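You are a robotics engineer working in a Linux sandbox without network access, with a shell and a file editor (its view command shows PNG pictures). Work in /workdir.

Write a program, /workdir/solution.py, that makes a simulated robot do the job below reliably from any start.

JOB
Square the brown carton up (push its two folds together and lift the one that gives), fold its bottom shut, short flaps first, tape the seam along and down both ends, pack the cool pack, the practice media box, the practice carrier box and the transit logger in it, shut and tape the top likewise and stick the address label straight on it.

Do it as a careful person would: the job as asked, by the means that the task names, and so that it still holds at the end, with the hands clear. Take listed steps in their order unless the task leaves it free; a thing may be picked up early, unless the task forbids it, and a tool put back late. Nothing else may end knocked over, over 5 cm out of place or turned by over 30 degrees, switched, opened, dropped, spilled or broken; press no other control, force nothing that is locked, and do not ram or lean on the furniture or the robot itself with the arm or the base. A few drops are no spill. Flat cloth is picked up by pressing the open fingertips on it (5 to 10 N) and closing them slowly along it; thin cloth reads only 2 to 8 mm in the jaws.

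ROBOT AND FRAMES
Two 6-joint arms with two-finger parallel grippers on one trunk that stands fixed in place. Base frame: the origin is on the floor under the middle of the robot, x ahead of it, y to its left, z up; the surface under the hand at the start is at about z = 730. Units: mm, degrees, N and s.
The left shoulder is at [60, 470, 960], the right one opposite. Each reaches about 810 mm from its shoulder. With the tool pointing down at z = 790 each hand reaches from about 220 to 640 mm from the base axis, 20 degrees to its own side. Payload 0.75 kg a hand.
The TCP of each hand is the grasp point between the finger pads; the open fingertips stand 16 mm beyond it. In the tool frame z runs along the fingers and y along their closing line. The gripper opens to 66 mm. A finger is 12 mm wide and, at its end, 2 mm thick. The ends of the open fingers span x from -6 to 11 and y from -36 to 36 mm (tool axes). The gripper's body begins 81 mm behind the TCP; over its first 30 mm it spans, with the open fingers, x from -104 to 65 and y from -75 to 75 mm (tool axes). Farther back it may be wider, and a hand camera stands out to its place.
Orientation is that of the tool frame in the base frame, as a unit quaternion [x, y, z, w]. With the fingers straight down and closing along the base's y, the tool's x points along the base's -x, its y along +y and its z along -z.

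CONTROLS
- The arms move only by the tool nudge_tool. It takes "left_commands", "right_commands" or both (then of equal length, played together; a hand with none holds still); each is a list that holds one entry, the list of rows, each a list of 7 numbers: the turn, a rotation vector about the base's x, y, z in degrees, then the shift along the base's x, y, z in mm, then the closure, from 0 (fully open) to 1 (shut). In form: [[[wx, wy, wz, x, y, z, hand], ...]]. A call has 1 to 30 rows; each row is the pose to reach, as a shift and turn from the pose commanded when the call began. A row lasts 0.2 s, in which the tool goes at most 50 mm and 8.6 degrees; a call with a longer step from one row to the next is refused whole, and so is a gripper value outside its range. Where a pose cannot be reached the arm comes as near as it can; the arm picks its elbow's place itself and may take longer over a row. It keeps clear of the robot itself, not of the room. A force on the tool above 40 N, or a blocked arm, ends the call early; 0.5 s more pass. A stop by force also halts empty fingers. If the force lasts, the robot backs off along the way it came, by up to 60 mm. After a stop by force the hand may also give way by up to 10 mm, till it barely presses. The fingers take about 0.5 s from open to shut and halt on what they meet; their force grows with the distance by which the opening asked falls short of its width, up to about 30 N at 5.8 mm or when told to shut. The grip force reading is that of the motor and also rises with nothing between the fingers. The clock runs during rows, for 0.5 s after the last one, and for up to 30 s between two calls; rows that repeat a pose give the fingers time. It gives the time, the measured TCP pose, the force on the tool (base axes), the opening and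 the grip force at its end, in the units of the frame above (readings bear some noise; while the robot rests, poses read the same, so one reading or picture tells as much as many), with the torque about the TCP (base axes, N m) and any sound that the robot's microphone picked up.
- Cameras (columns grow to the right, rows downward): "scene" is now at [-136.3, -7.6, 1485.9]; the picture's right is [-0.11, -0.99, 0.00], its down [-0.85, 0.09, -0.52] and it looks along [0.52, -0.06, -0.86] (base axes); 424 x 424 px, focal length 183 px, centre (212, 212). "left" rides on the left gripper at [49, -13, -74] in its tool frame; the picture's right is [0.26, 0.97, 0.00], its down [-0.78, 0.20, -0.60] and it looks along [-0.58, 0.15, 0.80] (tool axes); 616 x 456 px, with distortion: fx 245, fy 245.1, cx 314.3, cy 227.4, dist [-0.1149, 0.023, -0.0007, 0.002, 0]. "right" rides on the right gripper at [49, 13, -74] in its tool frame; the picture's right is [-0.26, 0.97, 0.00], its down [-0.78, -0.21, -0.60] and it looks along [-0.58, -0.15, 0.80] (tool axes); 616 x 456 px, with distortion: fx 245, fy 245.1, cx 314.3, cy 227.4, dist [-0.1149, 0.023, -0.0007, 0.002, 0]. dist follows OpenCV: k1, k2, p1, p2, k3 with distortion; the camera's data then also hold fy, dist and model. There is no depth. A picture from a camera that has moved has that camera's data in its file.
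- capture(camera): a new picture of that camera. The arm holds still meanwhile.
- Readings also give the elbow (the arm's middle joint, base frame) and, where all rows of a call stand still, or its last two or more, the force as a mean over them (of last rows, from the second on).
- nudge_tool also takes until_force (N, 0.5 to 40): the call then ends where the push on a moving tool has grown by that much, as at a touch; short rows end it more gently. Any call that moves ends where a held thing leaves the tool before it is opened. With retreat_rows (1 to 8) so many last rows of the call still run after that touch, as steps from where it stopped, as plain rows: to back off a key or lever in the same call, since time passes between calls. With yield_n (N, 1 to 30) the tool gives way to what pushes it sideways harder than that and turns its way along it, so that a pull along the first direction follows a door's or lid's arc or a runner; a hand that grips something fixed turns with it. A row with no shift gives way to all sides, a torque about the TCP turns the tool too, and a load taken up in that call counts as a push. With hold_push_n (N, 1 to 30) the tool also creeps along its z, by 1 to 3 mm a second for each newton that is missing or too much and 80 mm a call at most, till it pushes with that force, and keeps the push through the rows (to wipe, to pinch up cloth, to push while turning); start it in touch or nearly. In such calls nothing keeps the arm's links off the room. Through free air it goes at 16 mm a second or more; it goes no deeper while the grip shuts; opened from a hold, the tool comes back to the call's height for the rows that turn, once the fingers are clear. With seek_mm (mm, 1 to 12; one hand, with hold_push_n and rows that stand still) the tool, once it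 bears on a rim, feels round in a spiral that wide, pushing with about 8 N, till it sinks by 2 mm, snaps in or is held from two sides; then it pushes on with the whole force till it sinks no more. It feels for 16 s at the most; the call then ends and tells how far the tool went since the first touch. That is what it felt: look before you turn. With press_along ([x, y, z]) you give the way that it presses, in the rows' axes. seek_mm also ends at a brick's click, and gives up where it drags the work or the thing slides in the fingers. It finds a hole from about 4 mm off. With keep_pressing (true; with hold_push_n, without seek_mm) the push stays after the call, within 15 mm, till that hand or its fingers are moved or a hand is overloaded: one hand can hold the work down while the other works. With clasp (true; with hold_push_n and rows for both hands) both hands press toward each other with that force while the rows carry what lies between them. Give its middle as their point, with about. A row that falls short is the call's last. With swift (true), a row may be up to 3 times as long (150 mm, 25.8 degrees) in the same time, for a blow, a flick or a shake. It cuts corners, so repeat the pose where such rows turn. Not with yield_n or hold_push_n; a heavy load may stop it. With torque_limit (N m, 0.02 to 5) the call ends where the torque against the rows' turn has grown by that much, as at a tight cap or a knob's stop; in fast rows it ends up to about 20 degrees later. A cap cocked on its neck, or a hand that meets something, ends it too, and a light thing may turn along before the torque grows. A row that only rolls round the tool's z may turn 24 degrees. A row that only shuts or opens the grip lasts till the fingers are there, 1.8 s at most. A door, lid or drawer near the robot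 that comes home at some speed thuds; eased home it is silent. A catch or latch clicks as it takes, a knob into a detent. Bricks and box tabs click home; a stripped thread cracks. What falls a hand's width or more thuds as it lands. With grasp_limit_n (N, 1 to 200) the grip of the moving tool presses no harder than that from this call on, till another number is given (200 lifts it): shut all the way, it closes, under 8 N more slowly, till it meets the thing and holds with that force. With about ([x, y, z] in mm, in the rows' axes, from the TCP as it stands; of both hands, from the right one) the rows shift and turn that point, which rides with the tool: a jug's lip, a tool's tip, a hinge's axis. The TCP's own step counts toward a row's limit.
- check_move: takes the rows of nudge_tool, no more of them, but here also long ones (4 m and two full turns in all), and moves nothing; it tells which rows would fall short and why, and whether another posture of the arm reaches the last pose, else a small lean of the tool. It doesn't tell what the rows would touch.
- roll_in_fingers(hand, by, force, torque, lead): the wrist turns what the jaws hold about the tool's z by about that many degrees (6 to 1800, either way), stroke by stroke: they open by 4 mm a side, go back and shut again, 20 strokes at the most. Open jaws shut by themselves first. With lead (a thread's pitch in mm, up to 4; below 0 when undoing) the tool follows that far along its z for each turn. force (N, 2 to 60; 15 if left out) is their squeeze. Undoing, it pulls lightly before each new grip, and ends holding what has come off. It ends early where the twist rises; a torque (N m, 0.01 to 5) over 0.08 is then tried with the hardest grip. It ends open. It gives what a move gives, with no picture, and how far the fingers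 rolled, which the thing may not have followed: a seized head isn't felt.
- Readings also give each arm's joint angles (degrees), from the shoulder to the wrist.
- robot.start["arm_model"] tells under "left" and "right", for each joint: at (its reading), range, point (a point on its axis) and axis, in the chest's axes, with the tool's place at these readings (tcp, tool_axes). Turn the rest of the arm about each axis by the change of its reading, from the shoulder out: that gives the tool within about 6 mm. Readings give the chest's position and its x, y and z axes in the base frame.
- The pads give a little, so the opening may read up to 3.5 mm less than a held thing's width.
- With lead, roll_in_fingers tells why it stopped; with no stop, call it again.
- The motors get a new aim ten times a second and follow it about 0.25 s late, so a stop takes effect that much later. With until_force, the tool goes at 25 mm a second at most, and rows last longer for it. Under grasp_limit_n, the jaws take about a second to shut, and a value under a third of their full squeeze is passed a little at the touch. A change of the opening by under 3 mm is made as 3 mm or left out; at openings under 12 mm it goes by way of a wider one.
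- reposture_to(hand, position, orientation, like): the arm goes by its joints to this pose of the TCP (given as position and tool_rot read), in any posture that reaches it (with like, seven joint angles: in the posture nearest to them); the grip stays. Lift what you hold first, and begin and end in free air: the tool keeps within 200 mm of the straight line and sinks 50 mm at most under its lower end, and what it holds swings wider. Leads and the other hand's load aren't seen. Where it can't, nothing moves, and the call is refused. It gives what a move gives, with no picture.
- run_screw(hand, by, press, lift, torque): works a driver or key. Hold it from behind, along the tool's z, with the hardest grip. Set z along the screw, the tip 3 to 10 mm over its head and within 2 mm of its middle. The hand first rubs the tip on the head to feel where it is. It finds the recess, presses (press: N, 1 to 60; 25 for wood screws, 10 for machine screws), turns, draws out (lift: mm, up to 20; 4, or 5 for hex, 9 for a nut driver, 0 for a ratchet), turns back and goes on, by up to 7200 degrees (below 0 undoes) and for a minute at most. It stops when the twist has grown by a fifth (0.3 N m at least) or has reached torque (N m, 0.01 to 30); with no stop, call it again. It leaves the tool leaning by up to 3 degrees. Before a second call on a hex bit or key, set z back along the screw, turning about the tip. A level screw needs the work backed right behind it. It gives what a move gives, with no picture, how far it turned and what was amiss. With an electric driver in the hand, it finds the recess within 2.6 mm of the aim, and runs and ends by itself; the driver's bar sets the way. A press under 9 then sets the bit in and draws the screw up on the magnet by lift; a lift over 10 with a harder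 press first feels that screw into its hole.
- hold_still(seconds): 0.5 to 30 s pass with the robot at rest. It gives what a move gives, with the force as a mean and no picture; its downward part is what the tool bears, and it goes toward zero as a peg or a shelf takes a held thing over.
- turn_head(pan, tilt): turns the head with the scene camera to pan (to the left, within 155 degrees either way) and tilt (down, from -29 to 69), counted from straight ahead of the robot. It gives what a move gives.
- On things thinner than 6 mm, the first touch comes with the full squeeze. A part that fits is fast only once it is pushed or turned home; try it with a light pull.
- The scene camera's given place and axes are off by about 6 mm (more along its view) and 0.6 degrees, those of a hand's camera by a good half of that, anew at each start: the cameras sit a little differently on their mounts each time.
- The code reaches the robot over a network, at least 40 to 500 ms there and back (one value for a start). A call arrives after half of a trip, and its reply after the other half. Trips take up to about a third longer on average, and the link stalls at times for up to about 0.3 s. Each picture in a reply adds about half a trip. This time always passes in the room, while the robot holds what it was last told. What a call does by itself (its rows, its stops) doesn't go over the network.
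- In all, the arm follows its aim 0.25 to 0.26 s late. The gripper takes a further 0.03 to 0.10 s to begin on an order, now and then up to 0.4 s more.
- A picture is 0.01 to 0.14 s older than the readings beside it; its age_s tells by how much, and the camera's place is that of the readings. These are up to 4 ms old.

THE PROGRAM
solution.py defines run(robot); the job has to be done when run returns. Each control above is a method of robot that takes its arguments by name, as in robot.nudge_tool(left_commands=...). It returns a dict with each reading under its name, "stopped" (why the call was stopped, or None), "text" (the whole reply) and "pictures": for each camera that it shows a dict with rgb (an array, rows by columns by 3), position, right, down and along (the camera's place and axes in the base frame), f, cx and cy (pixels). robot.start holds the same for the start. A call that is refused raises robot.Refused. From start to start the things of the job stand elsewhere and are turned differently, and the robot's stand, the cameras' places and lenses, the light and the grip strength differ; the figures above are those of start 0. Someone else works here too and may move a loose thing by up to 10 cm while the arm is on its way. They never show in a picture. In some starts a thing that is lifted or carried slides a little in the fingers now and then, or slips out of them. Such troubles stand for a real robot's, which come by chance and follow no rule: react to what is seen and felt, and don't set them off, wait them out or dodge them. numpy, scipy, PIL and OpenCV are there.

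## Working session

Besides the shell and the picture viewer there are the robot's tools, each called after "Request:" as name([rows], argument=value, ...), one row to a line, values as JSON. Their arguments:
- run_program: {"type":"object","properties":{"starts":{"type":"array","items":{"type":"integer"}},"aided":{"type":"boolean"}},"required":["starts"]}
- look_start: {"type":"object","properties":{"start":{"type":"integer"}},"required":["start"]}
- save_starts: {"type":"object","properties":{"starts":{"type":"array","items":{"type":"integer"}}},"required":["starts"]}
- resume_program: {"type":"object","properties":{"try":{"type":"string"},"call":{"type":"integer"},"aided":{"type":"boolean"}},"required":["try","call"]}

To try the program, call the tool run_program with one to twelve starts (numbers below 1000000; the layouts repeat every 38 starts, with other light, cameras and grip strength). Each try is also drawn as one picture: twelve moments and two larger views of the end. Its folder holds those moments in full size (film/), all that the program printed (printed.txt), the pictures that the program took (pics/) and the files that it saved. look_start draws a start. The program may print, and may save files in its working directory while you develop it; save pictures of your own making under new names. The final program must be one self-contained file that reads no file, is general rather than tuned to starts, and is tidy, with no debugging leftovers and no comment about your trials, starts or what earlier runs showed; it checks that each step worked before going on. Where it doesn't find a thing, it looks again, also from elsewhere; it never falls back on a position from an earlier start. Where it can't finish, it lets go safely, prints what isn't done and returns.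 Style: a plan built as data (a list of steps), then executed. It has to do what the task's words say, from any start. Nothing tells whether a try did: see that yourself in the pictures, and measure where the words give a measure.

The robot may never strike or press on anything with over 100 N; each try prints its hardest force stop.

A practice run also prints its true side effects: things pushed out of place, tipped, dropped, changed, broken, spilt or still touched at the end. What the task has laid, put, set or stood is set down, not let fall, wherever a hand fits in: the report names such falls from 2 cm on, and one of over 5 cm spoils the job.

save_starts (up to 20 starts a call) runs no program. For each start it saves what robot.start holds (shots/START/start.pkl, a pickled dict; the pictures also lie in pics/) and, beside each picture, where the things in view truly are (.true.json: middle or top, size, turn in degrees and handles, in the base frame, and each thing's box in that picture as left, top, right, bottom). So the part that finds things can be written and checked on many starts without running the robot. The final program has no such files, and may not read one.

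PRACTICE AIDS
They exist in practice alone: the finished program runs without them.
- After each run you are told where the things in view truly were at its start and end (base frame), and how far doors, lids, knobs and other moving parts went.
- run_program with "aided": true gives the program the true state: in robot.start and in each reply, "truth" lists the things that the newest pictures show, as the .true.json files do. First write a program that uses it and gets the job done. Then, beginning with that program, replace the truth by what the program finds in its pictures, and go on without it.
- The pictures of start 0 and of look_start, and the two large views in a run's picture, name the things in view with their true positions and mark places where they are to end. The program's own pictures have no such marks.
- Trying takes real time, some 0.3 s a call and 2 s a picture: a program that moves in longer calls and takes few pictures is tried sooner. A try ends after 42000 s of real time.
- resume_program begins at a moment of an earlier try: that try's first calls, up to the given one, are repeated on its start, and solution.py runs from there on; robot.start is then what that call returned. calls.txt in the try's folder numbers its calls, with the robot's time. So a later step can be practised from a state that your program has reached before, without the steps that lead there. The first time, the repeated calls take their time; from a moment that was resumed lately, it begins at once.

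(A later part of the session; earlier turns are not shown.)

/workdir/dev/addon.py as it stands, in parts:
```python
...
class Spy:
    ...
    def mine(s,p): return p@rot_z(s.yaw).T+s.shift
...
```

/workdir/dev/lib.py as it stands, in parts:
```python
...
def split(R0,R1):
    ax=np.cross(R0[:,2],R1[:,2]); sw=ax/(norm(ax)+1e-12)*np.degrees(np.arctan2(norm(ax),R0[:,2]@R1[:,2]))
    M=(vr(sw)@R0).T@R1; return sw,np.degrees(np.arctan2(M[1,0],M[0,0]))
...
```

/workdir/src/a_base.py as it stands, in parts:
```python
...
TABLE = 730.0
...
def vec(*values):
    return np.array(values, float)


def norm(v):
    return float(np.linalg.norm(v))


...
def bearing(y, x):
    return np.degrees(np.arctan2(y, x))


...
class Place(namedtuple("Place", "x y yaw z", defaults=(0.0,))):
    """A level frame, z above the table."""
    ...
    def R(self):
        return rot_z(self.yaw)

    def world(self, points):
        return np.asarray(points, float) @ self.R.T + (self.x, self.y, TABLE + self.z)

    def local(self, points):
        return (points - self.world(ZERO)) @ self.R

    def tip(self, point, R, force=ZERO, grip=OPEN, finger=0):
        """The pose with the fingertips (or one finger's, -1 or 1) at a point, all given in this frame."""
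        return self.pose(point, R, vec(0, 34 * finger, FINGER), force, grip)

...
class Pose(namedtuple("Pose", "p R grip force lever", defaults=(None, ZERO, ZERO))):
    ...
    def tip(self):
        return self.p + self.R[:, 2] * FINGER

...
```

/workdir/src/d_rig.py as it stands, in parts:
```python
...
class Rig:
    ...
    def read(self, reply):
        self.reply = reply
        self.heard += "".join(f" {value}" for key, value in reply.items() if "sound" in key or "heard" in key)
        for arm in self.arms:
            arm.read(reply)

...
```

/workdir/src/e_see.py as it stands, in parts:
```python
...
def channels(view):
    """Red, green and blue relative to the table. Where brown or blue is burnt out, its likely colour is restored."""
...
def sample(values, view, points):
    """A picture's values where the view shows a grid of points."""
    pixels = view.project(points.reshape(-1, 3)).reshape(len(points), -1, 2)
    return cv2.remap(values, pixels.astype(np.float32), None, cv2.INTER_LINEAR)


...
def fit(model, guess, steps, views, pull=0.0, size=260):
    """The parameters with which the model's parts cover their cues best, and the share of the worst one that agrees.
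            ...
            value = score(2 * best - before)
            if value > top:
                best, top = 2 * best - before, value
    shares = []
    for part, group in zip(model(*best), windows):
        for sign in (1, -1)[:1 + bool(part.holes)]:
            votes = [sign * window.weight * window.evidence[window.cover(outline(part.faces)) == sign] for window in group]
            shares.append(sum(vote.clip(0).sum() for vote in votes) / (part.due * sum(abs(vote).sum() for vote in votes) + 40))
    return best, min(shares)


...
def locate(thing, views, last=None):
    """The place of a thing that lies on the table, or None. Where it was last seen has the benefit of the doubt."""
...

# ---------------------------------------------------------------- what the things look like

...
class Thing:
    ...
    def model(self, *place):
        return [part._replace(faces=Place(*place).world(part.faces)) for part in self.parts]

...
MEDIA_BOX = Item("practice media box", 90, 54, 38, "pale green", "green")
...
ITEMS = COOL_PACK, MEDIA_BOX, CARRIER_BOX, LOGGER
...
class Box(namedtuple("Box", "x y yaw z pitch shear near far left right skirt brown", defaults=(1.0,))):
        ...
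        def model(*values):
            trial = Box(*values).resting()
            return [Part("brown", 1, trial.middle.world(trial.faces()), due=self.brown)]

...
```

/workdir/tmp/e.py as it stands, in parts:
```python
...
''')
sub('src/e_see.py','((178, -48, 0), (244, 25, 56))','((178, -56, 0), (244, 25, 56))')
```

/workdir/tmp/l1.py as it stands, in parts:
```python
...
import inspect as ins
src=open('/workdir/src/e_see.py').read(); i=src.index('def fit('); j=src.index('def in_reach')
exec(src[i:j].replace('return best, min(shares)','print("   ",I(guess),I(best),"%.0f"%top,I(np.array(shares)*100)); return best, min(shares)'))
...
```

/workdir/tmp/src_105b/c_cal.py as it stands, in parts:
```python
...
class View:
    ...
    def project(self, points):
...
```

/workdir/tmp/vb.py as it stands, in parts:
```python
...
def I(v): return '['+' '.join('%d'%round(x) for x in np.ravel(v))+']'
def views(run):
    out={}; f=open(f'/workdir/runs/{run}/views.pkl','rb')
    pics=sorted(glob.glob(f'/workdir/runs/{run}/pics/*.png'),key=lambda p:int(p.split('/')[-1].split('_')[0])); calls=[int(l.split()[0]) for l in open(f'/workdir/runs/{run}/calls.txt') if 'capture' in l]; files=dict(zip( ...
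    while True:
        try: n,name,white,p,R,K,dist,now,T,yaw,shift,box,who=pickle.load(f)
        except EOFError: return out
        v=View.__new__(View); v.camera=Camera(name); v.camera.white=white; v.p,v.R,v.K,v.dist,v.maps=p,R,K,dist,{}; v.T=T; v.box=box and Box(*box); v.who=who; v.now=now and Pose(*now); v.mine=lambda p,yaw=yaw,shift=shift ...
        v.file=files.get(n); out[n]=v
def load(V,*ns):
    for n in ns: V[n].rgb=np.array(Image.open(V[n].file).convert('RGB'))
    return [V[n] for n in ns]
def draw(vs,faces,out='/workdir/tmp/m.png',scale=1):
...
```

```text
truly, at the start (base frame, mm): brown carton middle [410.0, -29.0, 732.0], turned -92.0 degrees; cool pack middle [353.0, 244.0, 742.0], turned 2.0 degrees; brown carton inside top [365.0, -27.0, 808.0], turned -92.0 degrees; practice media box middle [412.0, 423.0, 749.0], turned 166.0 degrees; practice carrier box middle [480.0, 211.0, 743.0], turned -71.0 degrees; transit logger middle [533.0, 326.0, 739.0], turned -61.0 degrees; address label middle [340.0, -570.0, 806.0], turned -88.0 degrees; brown carton left wall middle [411.0, 6.0, 738.0], turned to 2.0 degrees (shut 90.0, open 0.0); brown carton left bottom flap middle [326.0, 10.0, 738.0], turned to 0.0 degrees (shut 90.0, open 0.0); brown carton front bottom flap middle [321.0, -25.0, 732.0], turned to 0.0 degrees (shut 90.0, open 0.0); brown carton back bottom flap middle [315.0, -175.0, 741.0], turned to 0.0 degrees (shut 90.0, open 0.0); brown carton back wall middle [404.0, -178.0, 741.0], turned to 178.0 degrees (shut 90.0, open 0.0); brown carton left top flap middle [496.0, 3.0, 738.0], turned to 0.0 degrees (shut 90.0, open 0.0); brown carton front top flap middle [499.0, -32.0, 732.0], turned to 0.0 degrees (shut 90.0, open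 0.0); brown carton back top flap middle [493.0, -182.0, 741.0], turned to 0.0 degrees (shut 90.0, open 0.0); blue tape gun middle [424.0, -371.0, 759.0], turned 14.0 degrees
truly, at the end (base frame, mm): brown carton middle [433.0, -1.0, 782.0], turned -85.0 degrees; cool pack middle [351.0, 40.0, 749.0], turned -84.0 degrees; practice media box middle [413.0, 435.0, 757.0], turned 157.0 degrees; practice carrier box middle [541.0, 443.0, 743.0], turned 0.0 degrees; transit logger middle [533.0, 326.0, 739.0], turned -61.0 degrees; address label middle [340.0, -570.0, 806.0], turned -88.0 degrees; brown carton right top flap middle [367.0, -123.0, 867.0], turned to -0.0 degrees (shut 90.0, open 0.0); brown carton left top flap middle [346.0, 100.0, 867.0], turned to 0.0 degrees (shut 90.0, open 0.0); brown carton right wall middle [367.0, -123.0, 782.0], turned to 87.4 degrees (shut 90.0, open 0.0); brown carton left wall middle [346.0, 100.0, 782.0], turned to 87.4 degrees (shut 90.0, open 0.0); brown carton right bottom flap middle [362.0, -85.0, 736.0], turned to 89.9 degrees (shut 90.0, open 0.0); brown carton left bottom flap middle [351.0, 62.0, 736.0], turned to 89.9 degrees (shut 90.0, open 0.0); blue tape gun middle [426.0, -372.0, 759.0], turned 14.0 degrees; brown carton back top flap middle [272.0, -22.0, 870.0], turned to -12.0 degrees (shut 90.0, open 0.0); brown carton front top flap middle [444.0, 0.0, 870.0], turned to -16.8 degrees (shut 90.0, open 0.0); brown carton back wall middle [280.0, -21.0, 782.0], turned to 92.6 degrees (shut 90.0, open 0.0)
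truly, parts that move: brown carton left wall turns from 90 (shut) to 0 (open) degrees: 2 at the start, 2 to 135 on the way, 87.4 at the end; brown carton left bottom flap turns from 90 (shut) to 0 (open) degrees: 0 at the start, 0 to 108.3 on the way, 89.9 at the end; brown carton front bottom flap turns from 90 (shut) to 0 (open) degrees: 0 at the start, 0 to 90.3 on the way, 90.1 at the end; brown carton back bottom flap turns from 90 (shut) to 0 (open) degrees: 0 at the start, 0 to 90.3 on the way, 90.2 at the end; brown carton back wall turns from 90 (shut) to 0 (open) degrees: 178 at the start, 45 to 178 on the way, 92.6 at the end; brown carton left top flap turns from 90 (shut) to 0 (open) degrees: 0 at the start, 0 to 0 on the way, 0 at the end; brown carton front top flap turns from 90 (shut) to 0 (open) degrees: 0 at the start, -38.9 to 3.7 on the way, -16.8 at the end; brown carton back top flap turns from 90 (shut) to 0 (open) degrees: 0 at the start, -30.3 to 1.8 on the way, -12 at the end
pack the practice media box: the practice media box is not to be seen
pack the practice media box: the practice media box is not to be seen
pack the practice media box: the practice media box is not to be seen
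GAVE UP at 11

start 128: the program ran to its end; ended at 1209 s after 732 calls; force stops 0; side effects: none; picture: runs/109_start128/film.png
truly, at the start (base frame, mm): brown carton middle [463.0, -82.0, 732.0], turned -86.0 degrees; cool pack middle [310.0, 312.0, 742.0], turned -128.0 degrees; brown carton inside top [418.0, -85.0, 808.0], turned -86.0 degrees; practice media box middle [458.0, 332.0, 749.0], turned -142.0 degrees; practice carrier box middle [512.0, 125.0, 743.0], turned -79.0 degrees; transit logger middle [331.0, 84.0, 739.0], turned 100.0 degrees; address label middle [426.0, -641.0, 806.0], turned -54.0 degrees; brown carton front bottom flap middle [374.0, -88.0, 732.0], turned to 0.0 degrees (shut 90.0, open 0.0); brown carton left bottom flap middle [376.0, -52.0, 738.0], turned to 0.0 degrees (shut 90.0, open 0.0); brown carton back bottom flap middle [384.0, -237.0, 741.0], turned to 0.0 degrees (shut 90.0, open 0.0); brown carton left wall middle [461.0, -47.0, 738.0], turned to 2.0 degrees (shut 90.0, open 0.0); brown carton back wall middle [473.0, -231.0, 741.0], turned to 178.0 degrees (shut 90.0, open 0.0); brown carton left top flap middle [545.0, -41.0, 738.0], turned to 0.0 degrees (shut 90.0, open 0.0); brown carton front top flap middle [552.0, -76.0, 732.0], turned to 0.0 degrees (shut 90.0, open 0.0); brown carton back top flap middle [561.0, -226.0, 741.0], turned to 0.0 degrees (shut 90.0, open 0.0); blue tape gun middle [437.0, -417.0, 759.0], turned 10.0 degrees
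truly, at the end (base frame, mm): brown carton middle [480.0, -80.0, 782.0], turned -68.0 degrees; address label middle [404.0, -117.0, 835.0], turned 21.0 degrees; blue tape gun middle [442.0, -416.0, 759.0], turned 10.0 degrees; label feeder middle [447.0, -626.0, 767.0], turned -54.0 degrees; brown carton right top flap middle [436.0, -177.0, 829.0], turned to 90.0 degrees (shut 90.0, open 0.0); brown carton right wall middle [451.0, -213.0, 782.0], turned to 89.6 degrees (shut 90.0, open 0.0); brown carton back top flap middle [373.0, -124.0, 833.0], turned to 90.3 degrees (shut 90.0, open 0.0); brown carton back wall middle [338.0, -138.0, 782.0], turned to 90.4 degrees (shut 90.0, open 0.0); brown carton front top flap middle [444.0, -94.0, 833.0], turned to 90.3 degrees (shut 90.0, open 0.0); brown carton left wall middle [367.0, -5.0, 782.0], turned to 89.6 degrees (shut 90.0, open 0.0); brown carton left top flap middle [381.0, -41.0, 829.0], turned to 90.0 degrees (shut 90.0, open 0.0)
truly, parts that move: brown carton front bottom flap turns from 90 (shut) to 0 (open) degrees: 0 at the start, 0 to 90.3 on the way, 90 at the end; brown carton left bottom flap turns from 90 (shut) to 0 (open) degrees: 0 at the start, 0 to 108.1 on the way, 89.7 at the end; brown carton back bottom flap turns from 90 (shut) to 0 (open) degrees: 0 at the start, 0 to 90.3 on the way, 90 at the end; brown carton left wall turns from 90 (shut) to 0 (open) degrees: 2 at the start, 2 to 135 on the way, 89.6 at the end; brown carton back wall turns from 90 (shut) to 0 (open) degrees: 178 at the start, 45 to 178 on the way, 90.4 at the end; brown carton left top flap turns from 90 (shut) to 0 (open) degrees: 0 at the start, -0.4 to 108.8 on the way, 90 at the end; brown carton front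 top flap turns from 90 (shut) to 0 (open) degrees: 0 at the start, -41.6 to 90.3 on the way, 90.3 at the end; brown carton back top flap turns from 90 (shut) to 0 (open) degrees: 0 at the start, -29.8 to 90.3 on the way, 90.3 at the end

start 122: the program ran to its end; ended at 1531 s after 854 calls; force stops 0; side effects: none; picture: runs/109_start122/film.png
truly, at the start (base frame, mm): cool pack middle [427.0, 391.0, 742.0], turned 11.0 degrees; brown carton inside top [247.0, 26.0, 808.0], turned -81.0 degrees; practice media box middle [261.0, 434.0, 749.0], turned 133.0 degrees; practice carrier box middle [345.0, 239.0, 743.0], turned 42.0 degrees; transit logger middle [484.0, 134.0, 739.0], turned -47.0 degrees; address label middle [268.0, -507.0, 806.0], turned -110.0 degrees; brown carton back top flap middle [403.0, -101.0, 741.0], turned to 0.0 degrees (shut 90.0, open 0.0); brown carton back wall middle [315.0, -115.0, 741.0], turned to 178.0 degrees (shut 90.0, open 0.0); brown carton front top flap middle [379.0, 47.0, 732.0], turned to 0.0 degrees (shut 90.0, open 0.0); brown carton left top flap middle [369.0, 81.0, 738.0], turned to 0.0 degrees (shut 90.0, open 0.0); brown carton left wall middle [286.0, 67.0, 738.0], turned to 2.0 degrees (shut 90.0, open 0.0); brown carton back bottom flap middle [228.0, -129.0, 741.0], turned to 0.0 degrees (shut 90.0, open 0.0); brown carton left bottom flap middle [202.0, 54.0, 738.0], turned to 0.0 degrees (shut 90.0, open 0.0); blue tape gun middle [436.0, -337.0, 759.0], turned 1.0 degrees; carton leaflet middle [737.0, 43.0, 863.0], turned -82.0 degrees
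truly, at the end (base frame, mm): brown carton middle [473.0, -90.0, 782.0], turned -71.0 degrees; address label middle [395.0, -114.0, 835.0], turned 18.0 degrees; label feeder middle [292.0, -516.0, 767.0], turned -110.0 degrees; blue tape gun middle [440.0, -339.0, 759.0], turned 0.0 degrees; brown carton right top flap middle [425.0, -185.0, 829.0], turned to 90.0 degrees (shut 90.0, open 0.0); brown carton right wall middle [437.0, -221.0, 782.0], turned to 90.1 degrees (shut 90.0, open 0.0); brown carton back top flap middle [364.0, -128.0, 833.0], turned to 90.3 degrees (shut 90.0, open 0.0); brown carton back wall middle [328.0, -141.0, 782.0], turned to 89.9 degrees (shut 90.0, open 0.0); brown carton front top flap middle [437.0, -103.0, 833.0], turned to 90.3 degrees (shut 90.0, open 0.0); brown carton left wall middle [363.0, -10.0, 782.0], turned to 90.1 degrees (shut 90.0, open 0.0); brown carton left top flap middle [376.0, -46.0, 829.0], turned to 90.0 degrees (shut 90.0, open 0.0)
truly, parts that move: brown carton back top flap turns from 90 (shut) to 0 (open) degrees: 0 at the start, -32.2 to 90.3 on the way, 90.3 at the end; brown carton back wall turns from 90 (shut) to 0 (open) degrees: 178 at the start, 45 to 178 on the way, 89.9 at the end; brown carton front top flap turns from 90 (shut) to 0 (open) degrees: 0 at the start, -42.3 to 90.3 on the way, 90.3 at the end; brown carton left top flap turns from 90 (shut) to 0 (open) degrees: 0 at the start, 0 to 113.5 on the way, 90 at the end; brown carton left wall turns from 90 (shut) to 0 (open) degrees: 2 at the start, 2 to 135 on the way, 90.1 at the end; brown carton back bottom flap turns from 90 (shut) to 0 (open) degrees: 0 at the start, 0 to 90.3 on the way, 90 at the end; brown carton left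 bottom flap turns from 90 (shut) to 0 (open) degrees: 0 at the start, 0 to 108.7 on the way, 89.7 at the end; brown carton front bottom flap turns from 90 (shut) to 0 (open) degrees: 0 at the start, 0 to 90.3 on the way, 90 at the end
tape the bottom: the tape gun has slid in the fingers
letting go: a pose was out of reach
putting the tape gun back: a pose was out of reach
```

```bash
cd /workdir; cp -r src tmp/src_109; grep -n -B12 -A6 -m1 "!!" runs/109_start95/log.txt | cut -c1-170; grep -n "media" runs/109_start95/log.txt | cut -c1-200 | head
```

```text
300-405 725 t pick:1072 l[415 258 273]e[0 1 -1] r[373 -203 161]e[-1 -1 1]  
301-  find practice media box [423 422 162] T[411 423 166 19 0]
302-409 735 t pick:1072 l[429 416 92]e[-1 0 -1] r[373 -203 161]e[-1 -1 1]  
303-  find practice media box [415 422 166] T[411 423 166 19 0]
304-412 738 m pick:1072 l[421 415 51]e[-1 -2 1] r[373 -203 161]e[-1 -1 1]  
305-  find practice media box [414 422 167] T[411 423 166 19 0]
306-415 741 s pick:1072 l[421 417 49]e[-1 0 -1] r[373 -203 161]e[-1 -1 1]  
307-416 742 m pick:1072 l[420 419 16]e[-2 2 -2] r[373 -203 161]e[-1 -1 1]  
308-419 746 m pick:1072 l[431 419 91]e[1 2 -2] r[373 -203 161]e[-1 -1 1]  
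309-421 755 t pick:1072 l[415 257 273]e[0 1 -1] r[373 -203 161]e[-1 -1 1]  
310-424 759 t pick:1072 l[385 514 228]e[2 3 1] r[373 -203 161]e[-1 -1 1]  
311-427 763 t pick:1072 l[354 364 248]e[-1 -1 -3] r[373 -203 161]e[-1 -1 1]  
312:!! the practice media box is not to be seen
313-430 766 m let_go:2085 l[25 372 142]e[-1 -1 -2] r[-1 -195 59]e[1 -1 1]  
314-431 768 m let_go:2086 l[22 364 176]e[-1 -1 0] r[-3 -219 73]e[0 -1 3]  
315-432 770 m let_go:2087 l[26 391 177]e[1 1 1] r[-6 -244 162]e[-1 -1 3]  
316-433 776 t let_go:2094 l[28 373 145]e[2 0 -2] r[-42 -462 149]e[1 0 2]  
317-  box [359 -10 5 52] s5 [-9 -15 1 0] 0.98 T[357 -11 6 52] p-90 r0 s-3 lb89 bt-12 ft-16
318-437 784 t inspect:1420 l[1 185 55]e[1 0 -2] r[2 -183 57]e[2 2 0]  
9:frame 0.31237458927058426 [ 0.9 -2.2  0. ] flat carton[411 -30 -2][0 -1] tape gun[341 -410 14][1 0] dress label[342 -570 2][-2 0] cool pack[357 244 360][4 0] e media box[398 427 168][-12 4] carrier 
292:== 11 pack the practice media box call 392 clock 697 03:47:06
294:  find practice media box [414 422 166] T[411 423 166 19 0]
296:  find practice media box [415 422 165] T[411 423 166 19 0]
301:  find practice media box [423 422 162] T[411 423 166 19 0]
303:  find practice media box [415 422 166] T[411 423 166 19 0]
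305:  find practice media box [414 422 167] T[411 423 166 19 0]
312:!! the practice media box is not to be seen
325:!! the practice media box is not to be seen
338:!! the practice media box is not to be seen
```

```bash
cd /workdir && for s in 78 88 122; do echo "--- $s"; grep -n -B4 -A3 "SHORT" runs/109_start$s/log.txt | sed 's/l\[[^r]*r\[/r[/' | cut -c1-190 | awk 'NR<=11'; done; grep -n -B10 -A2 "held thing left" runs/109_start78/log.txt | sed 's/l\[[^r]*r\[/r[/' | cut -c1-230
```

```text
--- 78
272-361 493 m cut:1726 r[26 -197 244]e[2 0 0]g22  roller[-2 -145 60] 
273-362 496 m tape_seam:1894 r[25 -197 244]e[2 1 0]g22  roller[-3 -145 60] 
274-363 502 t put_gun_back:1777 r[-223 -312 356]e[0 2 3]g22  roller[-34 -294 328] 
275-  gun [2.2 0.8] [-2 3 -7] T[-1 2 8 2 0]
276:  SHORT 365 right hand arm can: row 26 (row 26: joint 5 at its end (1 is at the shoulder); short by 7.0 mm and 4.0 degrees)
277-367 511 m let_go:2085 r[-338 -284 129]e[0 0 -1]g22  roller[-245 -366 -17] 
278-368 512 m let_go:2086 r[-309 -282 132]e[7 -3 -16]g22  roller[-204 -360 -7] 
279-369 513 m let_go:2087 r[-322 -306 140]e[3 -3 -9]g22  roller[-221 -387 -1] 
280-370 519 t put_gun_back:1777 r[-222 -313 352]e[1 1 0]g22  roller[-34 -318 323] 
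281-  gun [2.2 1.3] [-1 4 -7] T[0 2 8 2 1]
282-373 528 t put_gun_back:1782 r[-330 -223 109]e[1 0 -9]g22  roller[-265 -282 -61] 
--- 88
231-309 465 m cut:1726 r[23 -187 255]e[-1 1 2]g19  roller[-2 -143 62] 
232-310 468 m tape_seam:1894 r[23 -187 255]e[-1 2 2]g19  roller[-1 -144 62] 
233-311 474 t put_gun_back:1777 r[-210 -317 354]e[0 -1 3]g19  roller[-15 -314 320] 
234-  gun [2.1 1.5] [6 5 -7] T[6 0 14 4 0]
235:  SHORT 313 right hand arm can: row 28 (row 28: joint 5 at its end (1 is at the shoulder); short by 8.0 mm and 4.0 degrees)
236-315 483 m let_go:2085 r[-316 -242 116]e[1 0 -2]g19  roller[-221 -319 -40] 
237-316 485 m let_go:2086 r[-286 -243 121]e[9 -2 -16]g19  roller[-178 -318 -27] 
238-317 486 m let_go:2087 r[-298 -268 126]e[6 -4 -12]g19  roller[-190 -343 -23] 
239-318 492 t put_gun_back:1777 r[-210 -318 351]e[0 -1 0]g19  roller[-16 -322 317] 
240-  gun [17.2  1.4] [1 5 -58] T[13 1 16 24 -1]
241-321 501 t put_gun_back:1782 r[-272 -199 111]e[10 2 -21]g19  roller[-239 -245 -75] 
--- 122
175-247 420 m let_go:2086 r[5 -193 278]e[1 0 4]g18  roller[-23 -147 74] 
176-248 422 m let_go:2087 r[-5 -217 278]e[0 0 5]g18  roller[-33 -171 74] 
177-249 428 t put_gun_back:1777 r[-196 -323 350]e[3 0 0]g18  roller[9 -316 308] 
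178-  gun [-2.6  1.3] [16 5 9] T[12 -1 20 1 0]
179:  SHORT 251 right hand arm can: row 22 (row 22: joint 5 at its end (1 is at the shoulder); short by 8.0 mm and 4.0 degrees)
180-253 437 m let_go:2085 r[-297 -277 135]e[-1 0 -1]g18  roller[-144 -350 10] 
181-254 439 m let_go:2086 r[-270 -268 140]e[8 -2 -15]g18  roller[-108 -334 24] 
182-255 440 m let_go:2087 r[-283 -292 148]e[4 -2 -8]g18  roller[-123 -361 29] 
183-256 445 t put_gun_back:1777 r[-199 -324 350]e[-1 0 0]g18  roller[7 -311 309] 
184-  gun [-2.5  0.9] [16 3 9] T[13 -2 20 2 0]
185-259 454 t put_gun_back:1782 r[-293 -156 120]e[6 4 -13]g18  roller[-205 -223 -60] 
473-627 885 s take_gun:1762 r[410 -451 46]e[1 -1 0]g38  
474-628 886 m take_gun:1762 r[409 -451 5]e[0 -2 -1]g38  
475-  find tape gun [364 -445 -5] T[362 -444 -5 29 0]
476-631 888 s take_gun:1762 r[410 -449 5]e[1 0 -1]g38  
477-632 889 m take_gun:1766 r[410 -449 2]e[0 1 1]g38  
478-633 890 m ease:532 r[-106 -310 -102]e[0 0 0]g38  
479-634 892 m grip_gun:1748 r[-105 -311 -101]e[1 -1 0]g20  
480-  gun [0.2 0. ] [0 0 -1] T[-1 0 11 0 1]
481-637 901 m take_gun:1769 r[179 -444 281]e[-1 1 2]g19  roller[-252 -287 6] 
482-639 909 t take_gun:1770 r[318 -489 530]e[1 -1 1]g18  roller[-16 -311 394] 
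483:  STOP 640 stopped in row 12 (right hand): the held thing left the tool; the commanded pose is now the measured one
484:!! stopped in row 12 (right hand): the held thing left the tool
485-642 915 m let_go:2085 r[-78 -284 437]e[2 -1 -2]g12  
486-643 916 m let_go:2086 r[-97 -271 436]e[-4 -5 2]g12  
```

```bash
cd /workdir && sed -n 292,300p runs/109_start95/log.txt | cut -c1-100; python3 - <<'E'
exec(open('tmp/vb.py').read())
V=views('109_start95')
for n in sorted(V):
    if 393<n<430:
        t=V[n].T.get('practice media box'); print(n,V[n].camera.name,t and (t['centre'],t['yaw'],t['tilt']))
vs=load(V,417,418)
draw(vs,[p.faces for p in MEDIA_BOX.model(414,422,167)])
print(locate(MEDIA_BOX,vs,Place(414,422,167)), fit(MEDIA_BOX.model,(414,422,167),(5,5,5),vs,12,170))
E
```

```text
== 11 pack the practice media box call 392 clock 697 03:47:06
394 706 t pick:1072 l[403 421 91]e[-3 -2 -2] r[373 -203 161]e[-1 -1 1]  
  find practice media box [414 422 166] T[411 423 166 19 0]
397 709 m pick:1072 l[421 417 51]e[0 -1 1] r[373 -203 161]e[-1 -1 1]  
  find practice media box [415 422 165] T[411 423 166 19 0]
399 709 s pick:1072 l[421 417 51]e[0 -1 1] r[373 -203 161]e[-1 -1 1]  
400 712 m pick:1072 l[423 417 17]e[1 -1 0] r[373 -203 161]e[-1 -1 1]  
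403 716 m pick:1072 l[405 422 93]e[-1 -1 0] r[373 -203 161]e[-1 -1 1]  
405 725 t pick:1072 l[415 258 273]e[0 1 -1] r[373 -203 161]e[-1 -1 1]  
395 scene ([412.0, 423.0, 749.0], 166.0, 0)
396 left ([412.0, 423.0, 749.0], 166.0, 0)
398 scene ([412.0, 423.0, 749.0], 166.0, 0)
399 left ([412.0, 423.0, 749.0], 166.0, 0)
401 scene ([412.0, 423.0, 749.0], 166.0, 0)
402 left ([412.0, 423.0, 749.0], 166.0, 0)
406 scene ([412.0, 423.0, 749.0], 166.0, 0)
407 left ([412.0, 423.0, 749.0], 166.0, 0)
410 scene ([412.0, 423.0, 749.0], 166.0, 0)
411 left ([412.0, 423.0, 749.0], 166.0, 0)
413 scene ([412.0, 423.0, 749.0], 166.0, 0)
414 left ([412.0, 423.0, 749.0], 166.0, 0)
417 scene ([413.0, 435.0, 757.0], 157.0, 90)
418 left ([413.0, 435.0, 757.0], 157.0, 90)
422 scene ([413.0, 435.0, 757.0], 157.0, 90)
423 left ([413.0, 435.0, 757.0], 157.0, 90)
425 scene ([413.0, 435.0, 757.0], 157.0, 90)
426 left ([413.0, 435.0, 757.0], 157.0, 90)
428 scene ([413.0, 435.0, 757.0], 157.0, 90)
429 left ([413.0, 435.0, 757.0], 157.0, 90)
None (array([459.6, 407. , 162. ]), np.float64(0.0))
```

View /workdir/tmp/m.png

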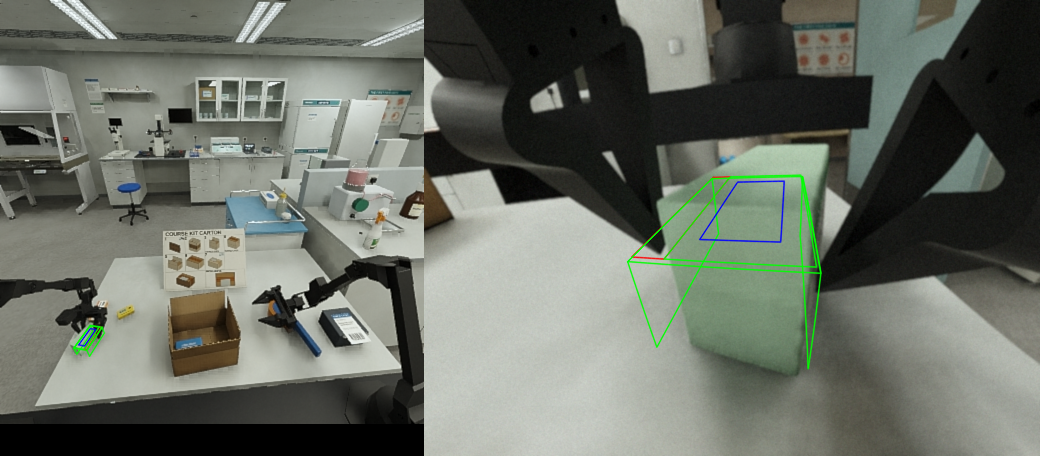

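```bash
cd /workdir && python3 - <<'E'
exec(open('tmp/vb.py').read())
V=views('109_start95')
vs=load(V,401,402); w=load(V,399)
P=(*V[402].mine([412,423,749])[:2],166.3)
draw([w[0],vs[1]],[p.faces for p in MEDIA_BOX.model(*P)])
src=open('src/e_see.py').read().replace('return best, min(shares)','return best, np.array(shares)*100'); G=dict(globals()); exec(src,G)
print(P,G['fit'](MEDIA_BOX.model,(415,422,165),(5,5,5),vs,12,170), G['fit'](MEDIA_BOX.model,(415,422,165),(5,5,5),load(V,398,399),12,170))
E
```

```text
(np.float64(410.54615451429385), np.float64(423.0377172650362), 166.3) (array([413.8, 423.9, 163.8]), array([66.8, 27. , 96.5, 42.3])) (array([414.7, 423.2, 164.3]), array([85.1, 44.5, 97.3, 42.9]))
```

View /workdir/tmp/m.png

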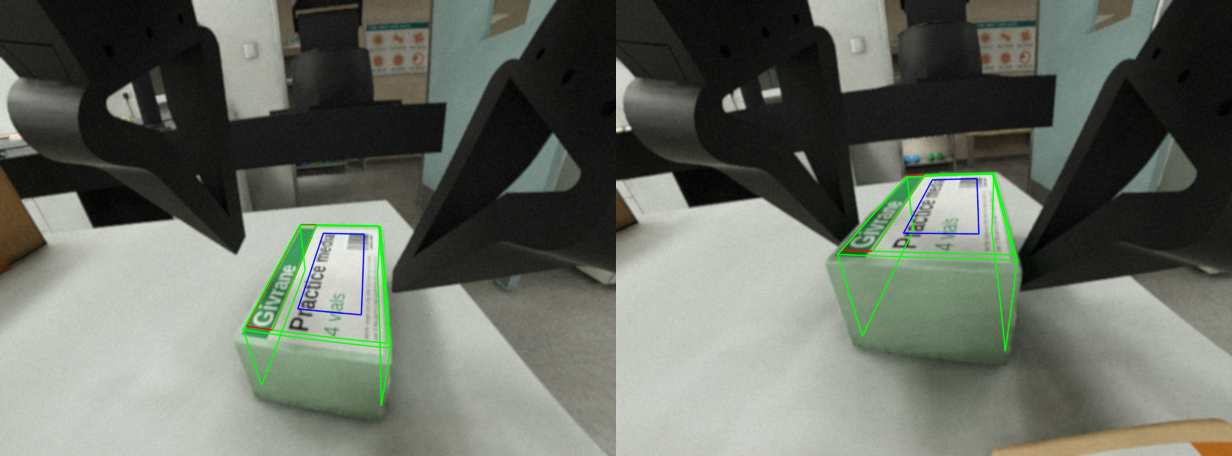

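```bash
cd /workdir && cat > tmp/it.py <<'E'
exec(open('/workdir/tmp/vb.py').read())
import os
DS=[]
for run in sorted(glob.glob('/workdir/runs/10[579]_start*')):
    run=run.split('/')[-1]
    try: V=views(run)
    except Exception as e: print(run,e); continue
    log=[l.split() for l in open(f'/workdir/runs/{run}/log.txt')]
    for n,v in V.items():
        if v.camera.name=='left' and v.who[0]=='pick' and n-1 in V and v.file:
            best=None
            for it in ITEMS:
                t=v.T.get(it.name)
                if t and t['tilt']<5:
                    p=v.mine(t['centre']); d=norm(p[:2]-v.now.tip[:2])
                    if d<30: best=it,p,t['yaw']+bearing(*(v.mine([1,0,0])-v.mine([0,0,0]))[1::-1])
            if best: DS.append((run,n,V,best[0],Place(*best[1][:2],best[2]),v.now.tip[2]-TABLE))
E
cat > tmp/it2.py <<'E'
exec(open('/workdir/tmp/it.py').read())
print(len(DS))
for run,n,V,it,P,h in DS:
    if it is MEDIA_BOX and 35<h<60:
        v,=load(V,n); r,g,b=channels(v); U,W=(r-b)/(r+g+b+.02),(2*g-r-b)/3**.5/(r+g+b+.02)
        s=np.sign(P.local(v.p)[0])
        face=P.world(np.array([[(s*45,y,z) for y in range(-20,21,5)] for z in range(10,33,4)]))
        tab=P.world(np.array([[(s*x,y,0) for y in range(-60,61,10)] for x in range(65,100,5)]))
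        top=P.world(np.array([[(x,y,38) for y in range(-22,10,4)] for x in range(-40,41,5)]))
        f=lambda pts:I([1000*np.median(sample(M,v,pts)) for M in (U,W)])
        print(run,n,'face',f(face),'table',f(tab),'top',f(top),I(v.camera.white)); v.rgb=None; v.maps={}
E
python3 tmp/it2.py | awk '!s[$1]++'
```

```text
646
105_start11 39 face [1 16] table [0 0] top [0 -1] [170 179 178]
105_start17 706 face [1 60] table [0 0] top [4 -3] [167 166 161]
105_start39 414 face [-9 62] table [0 0] top [4 -1] [164 163 165]
105_start41 407 face [3 64] table [0 0] top [2 -4] [139 134 122]
105_start45 32 face [-19 60] table [0 0] top [8 -4] [129 136 138]
105_start51 396 face [0 57] table [0 0] top [3 -2] [157 161 159]
105_start53 32 face [-6 42] table [0 0] top [3 -2] [184 180 176]
105_start56 544 face [10 52] table [0 0] top [4 -1] [187 172 160]
105_start57 412 face [-5 59] table [0 0] top [2 -4] [151 161 162]
105_start8 421 face [-65 -8] table [0 0] top [-65 -7] [328 302 270]
105_start9 402 face [-21 64] table [0 0] top [4 -2] [144 151 153]
107_start17 445 face [-2 65] table [0 0] top [4 -1] [167 165 161]
107_start52 447 face [-12 62] table [0 0] top [4 -3] [162 161 156]
107_start56 399 face [12 52] table [0 0] top [9 0] [187 172 161]
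107_start76 32 face [-2 45] table [0 0] top [4 -2] [192 186 176]
107_start8 403 face [-58 -3] table [0 0] top [-64 -7] [328 302 270]
107_start80 32 face [-9 39] table [0 0] top [1 -2] [152 156 155]
107_start81 445 face [-7 54] table [0 0] top [3 -3] [203 212 211]
107_start82 32 face [-4 19] table [0 0] top [0 -3] [148 146 141]
107_start86 419 face [-11 74] table [0 0] top [2 -2] [167 167 166]
107_start92 403 face [-10 58] table [0 0] top [2 -3] [140 143 143]
109_start115 382 face [4 50] table [0 0] top [2 -1] [186 177 161]
109_start118 32 face [-11 67] table [0 0] top [0 -5] [159 161 154]
109_start119 472 face [0 49] table [0 0] top [1 -2] [170 172 168]
109_start120 32 face [-21 53] table [0 0] top [5 -3] [157 165 173]
109_start122 495 face [-2 49] table [0 0] top [3 -3] [181 168 153]
109_start128 402 face [-5 59] table [0 0] top [1 -2] [178 178 177]
109_start56 375 face [9 51] table [0 0] top [5 -1] [187 172 160]
109_start76 32 face [-7 49] table [0 0] top [2 -3] [193 187 176]
109_start78 465 face [4 57] table [0 0] top [2 -2] [175 174 163]
109_start86 541 face [-11 67] table [0 0] top [2 -2] [167 167 166]
109_start88 411 face [7 65] table [0 0] top [1 -2] [166 166 156]
109_start95 399 face [5 61] table [0 0] top [2 -2] [200 205 197]
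```

```bash
cd /workdir && cat > tmp/it3.py <<'E'
exec(open('/workdir/tmp/it.py').read())
src=open('/workdir/src/e_see.py').read().split('# ---------------------------------------------------------------- what the things')[0].replace('return best, min(shares)','return best, np.array(shares)*100')
variants=eval(sys.argv[2])
rng=np.random.default_rng(0)
for name,subs in variants.items():
    s=src
    for a,b in subs: assert a in s; s=s.replace(a,b)
    exec(s); R=[]
    for run,n,V,it,P,h in DS:
        if it is eval(sys.argv[1]) and h<110:
            vs=load(V,n-1,n)
            x,sh=fit(it.model,P[:3],(5,5,5),vs,12,170)
            d=P.local(vec(*x[:2],TABLE)); R.append((run,n,h,d[1],d[0],x[2]-P.yaw,*sh))
            for v in vs: v.rgb=None; v.maps={}
    A=np.array([r[2:] for r in R])
    for lo,hi in((0,30),(30,60),(60,110)):
        B=A[(A[:,0]>lo)&(A[:,0]<=hi)]
        print(name,lo,len(B),'across mean %.1f sd %.1f max %.1f'%(B[:,1].mean(),B[:,1].std(),abs(B[:,1]).max()),'along sd %.1f yaw %.1f'%(B[:,2].std(),B[:,3].std()),'min',I(B[:,4:].min(0)),'p10',I(np.percentile(B[:,4:],10,axis=0)),'med',I(np.median(B[:,4:],axis=0)))
    print('  worst',[(r[0],r[1],I(r[6:])) for r in sorted(R,key=lambda r:min(r[6:]))[:4]])
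E
(python3 tmp/it3.py MEDIA_BOX '{"old":[]}' > tmp/o1 &  python3 tmp/it3.py MEDIA_BOX '{"96":[("(110, 0.04)","(96, 0.04)")],"96w":[("(110, 0.04)","(98, 0.03)"),("(24 - abs","(20 + 0.55 / half - abs")]}' > tmp/o2; wait; cat tmp/o1 tmp/o2)
```

```text
old 0 47 across mean 0.0 sd 1.1 max 3.5 along sd 2.2 yaw 1.2 min [42 26 86 42] p10 [75 31 94 45] med [108 76 96 53]
old 30 48 across mean -0.1 sd 1.0 max 3.2 along sd 2.0 yaw 0.8 min [77 40 87 44] p10 [93 49 95 47] med [122 81 96 53]
old 60 53 across mean -0.1 sd 1.1 max 3.6 along sd 1.8 yaw 0.7 min [49 50 90 44] p10 [92 63 96 51] med [127 86 97 56]
  worst [('109_start95', 402, '[63 26 95 42]'), ('109_start115', 432, '[95 31 96 54]'), ('109_start115', 387, '[94 31 96 56]'), ('109_start115', 417, '[92 31 96 56]')]
96 0 47 across mean 0.1 sd 1.1 max 3.6 along sd 1.9 yaw 0.8 min [42 66 87 43] p10 [76 79 93 45] med [110 89 95 52]
96 30 48 across mean 0.0 sd 0.9 max 2.5 along sd 1.8 yaw 0.7 min [77 70 86 43] p10 [94 83 95 47] med [122 88 96 54]
96 60 53 across mean 0.1 sd 1.0 max 2.9 along sd 1.8 yaw 0.6 min [48 50 90 44] p10 [92 82 96 52] med [129 88 97 56]
  worst [('109_start86', 545, '[42 89 96 55]'), ('109_start56', 378, '[132 76 96 43]'), ('105_start11', 455, '[122 93 92 43]'), ('109_start95', 399, '[91 85 97 43]')]
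96w 0 47 across mean 0.3 sd 1.1 max 3.6 along sd 1.9 yaw 0.9 min [43 87 82 43] p10 [79 91 89 45] med [109 94 93 53]
96w 30 48 across mean 0.0 sd 1.0 max 3.2 along sd 1.8 yaw 0.9 min [77 89 85 42] p10 [92 92 92 47] med [123 94 93 54]
96w 60 53 across mean 0.1 sd 1.1 max 3.2 along sd 1.7 yaw 0.7 min [48 87 88 44] p10 [92 92 94 51] med [128 95 95 57]
  worst [('109_start95', 414, '[85 92 95 42]'), ('109_start86', 545, '[43 94 94 54]'), ('109_start56', 378, '[133 94 95 43]'), ('105_start11', 455, '[122 95 90 43]')]
```

```bash
cd /workdir; python3 - <<'E'
exec(open('tmp/it.py').read())
seen=set(); ims=[]
for run,n,V,it,P,h in DS:
    if run.startswith('109') and run not in seen and h>75 and it is MEDIA_BOX:
        seen.add(run); v,=load(V,n); im=cv2.resize(v.rgb,None,fx=3,fy=3,interpolation=cv2.INTER_CUBIC); row=[]
        for side in (1,-1):
            half=33*(1-v.now.grip)
            px=(v.project(np.array([(x,side*half,16) for x in (-6,6)])@v.now.R.T+v.now.p)+.5)*3-.5
            for p in px: cv2.circle(im,tuple(p.round().astype(int)),2,(255,0,0),-1)
            c=px.mean(0).astype(int); row.append(im[c[1]-70:c[1]+70,c[0]-50:c[0]+50][::-1,::-1].copy())
        r=np.hstack(row); cv2.putText(r,run[9:],(70,135),0,.5,(0,0,255)); ims.append(r)
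Image.fromarray(np.vstack([np.hstack(ims[:6]),np.hstack(ims[6:12])])).save('tmp/m.png')
E
```

```text
(no output)
```

View /workdir/tmp/m.png

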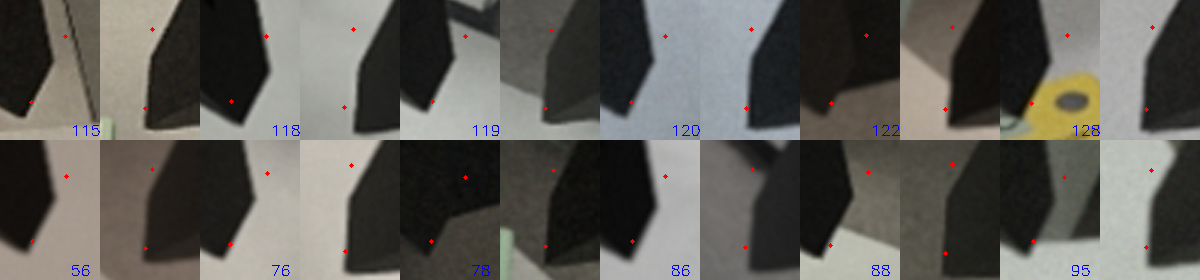

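```bash
cd /workdir && python3 - <<'E'
exec(open('tmp/it.py').read())
import collections
C=collections.Counter()
for run,n,V,it,P,h in DS:
    v=V[n]; roll=np.degrees(np.arcsin(v.now.R[2,1]))
    if 30<h<60:
        tips=np.array([(0,s*33*(1-v.now.grip),16) for s in(1,-1)])@v.now.R.T+v.now.p; c=abs(P.local(tips)[:,1])-it.width/2
        C[it.name,abs(roll)>6]+=1
        if c.min()<3.5: print(run,n,it.name,'roll %.0f'%roll,c)
print(C)
E
```

```text
105_start11 39 practice media box roll 11 [7.8 2.9]
105_start11 450 practice media box roll 12 [9.5 1. ]
105_start17 50 cool pack roll 1 [9.  2.9]
105_start17 706 practice media box roll 0 [8.6 3. ]
105_start39 414 practice media box roll 12 [9.5 0.8]
105_start53 389 cool pack roll -0 [3.4 8.4]
105_start53 443 practice carrier box roll 0 [10.9  3.1]
105_start56 574 practice carrier box roll 0 [10.9  3.2]
105_start57 412 practice media box roll -12 [1.3 9.2]
105_start57 467 transit logger roll -0 [ 2.5 11.5]
105_start8 47 practice carrier box roll -0 [ 1.4 12.7]
105_start8 390 cool pack roll 0 [2.7 9.1]
105_start8 421 practice media box roll -0 [ 1.7 10.1]
105_start8 448 practice carrier box roll -0 [ 1.9 12.2]
105_start8 475 transit logger roll 0 [12.2  1.7]
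107_start17 51 cool pack roll -0 [3.2 8.7]
107_start17 72 transit logger roll 0 [10.9  2.8]
107_start17 445 practice media box roll 0 [8.9 3. ]
107_start52 32 practice carrier box roll -0 [ 3.4 10.5]
107_start76 372 practice media box roll 12 [7.7 2.6]
107_start78 70 transit logger roll -12 [3.5 9.3]
107_start8 37 practice carrier box roll -1 [ 0.2 13.9]
107_start8 373 cool pack roll 0 [3.3 8.7]
107_start8 403 practice media box roll 12 [7.6 2.7]
107_start8 430 practice carrier box roll -0 [-0.5 14.1]
107_start8 457 transit logger roll 0 [11.9  2.2]
107_start80 32 practice media box roll -0 [3.3 8.6]
107_start80 470 practice carrier box roll -0 [ 1.8 12.2]
107_start80 527 transit logger roll -0 [ 2.7 11.2]
107_start81 416 cool pack roll -1 [3.5 8.5]
107_start81 445 practice media box roll -12 [1.  9.2]
107_start82 542 practice media box roll -12 [3.1 7.2]
107_start82 593 transit logger roll 12 [9.6 3.1]
109_start115 382 practice media box roll 12 [7.7 2.5]
109_start115 399 practice media box roll 12 [7.5 2.7]
109_start115 414 practice media box roll 12 [8.8 1.4]
109_start115 429 practice media box roll 12 [8.9 1.3]
109_start115 444 practice media box roll 12 [9.3 0.9]
109_start115 475 practice media box roll 12 [8.3 1.9]
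109_start118 32 practice media box roll -0 [2.7 9.3]
109_start118 68 cool pack roll 0 [ 1.7 10.2]
109_start119 472 practice media box roll -12 [2.2 8.3]
109_start78 77 transit logger roll 12 [10.2  2.6]
109_start86 518 cool pack roll -0 [2.9 8.9]
109_start88 384 cool pack roll -0 [ 1.6 10.3]
109_start88 411 practice media box roll -12 [1.5 8.7]
109_start95 399 practice media box roll 12 [8.9 1.3]
109_start95 414 practice media box roll 12 [10.3 -0.1]
Counter({('practice carrier box', np.False_): 60, ('cool pack', np.False_): 58, ('transit logger', np.False_): 42, ('practice media box', np.False_): 28, ('practice media box', np.True_): 20, ('transit logger', np.True_): 5})
```

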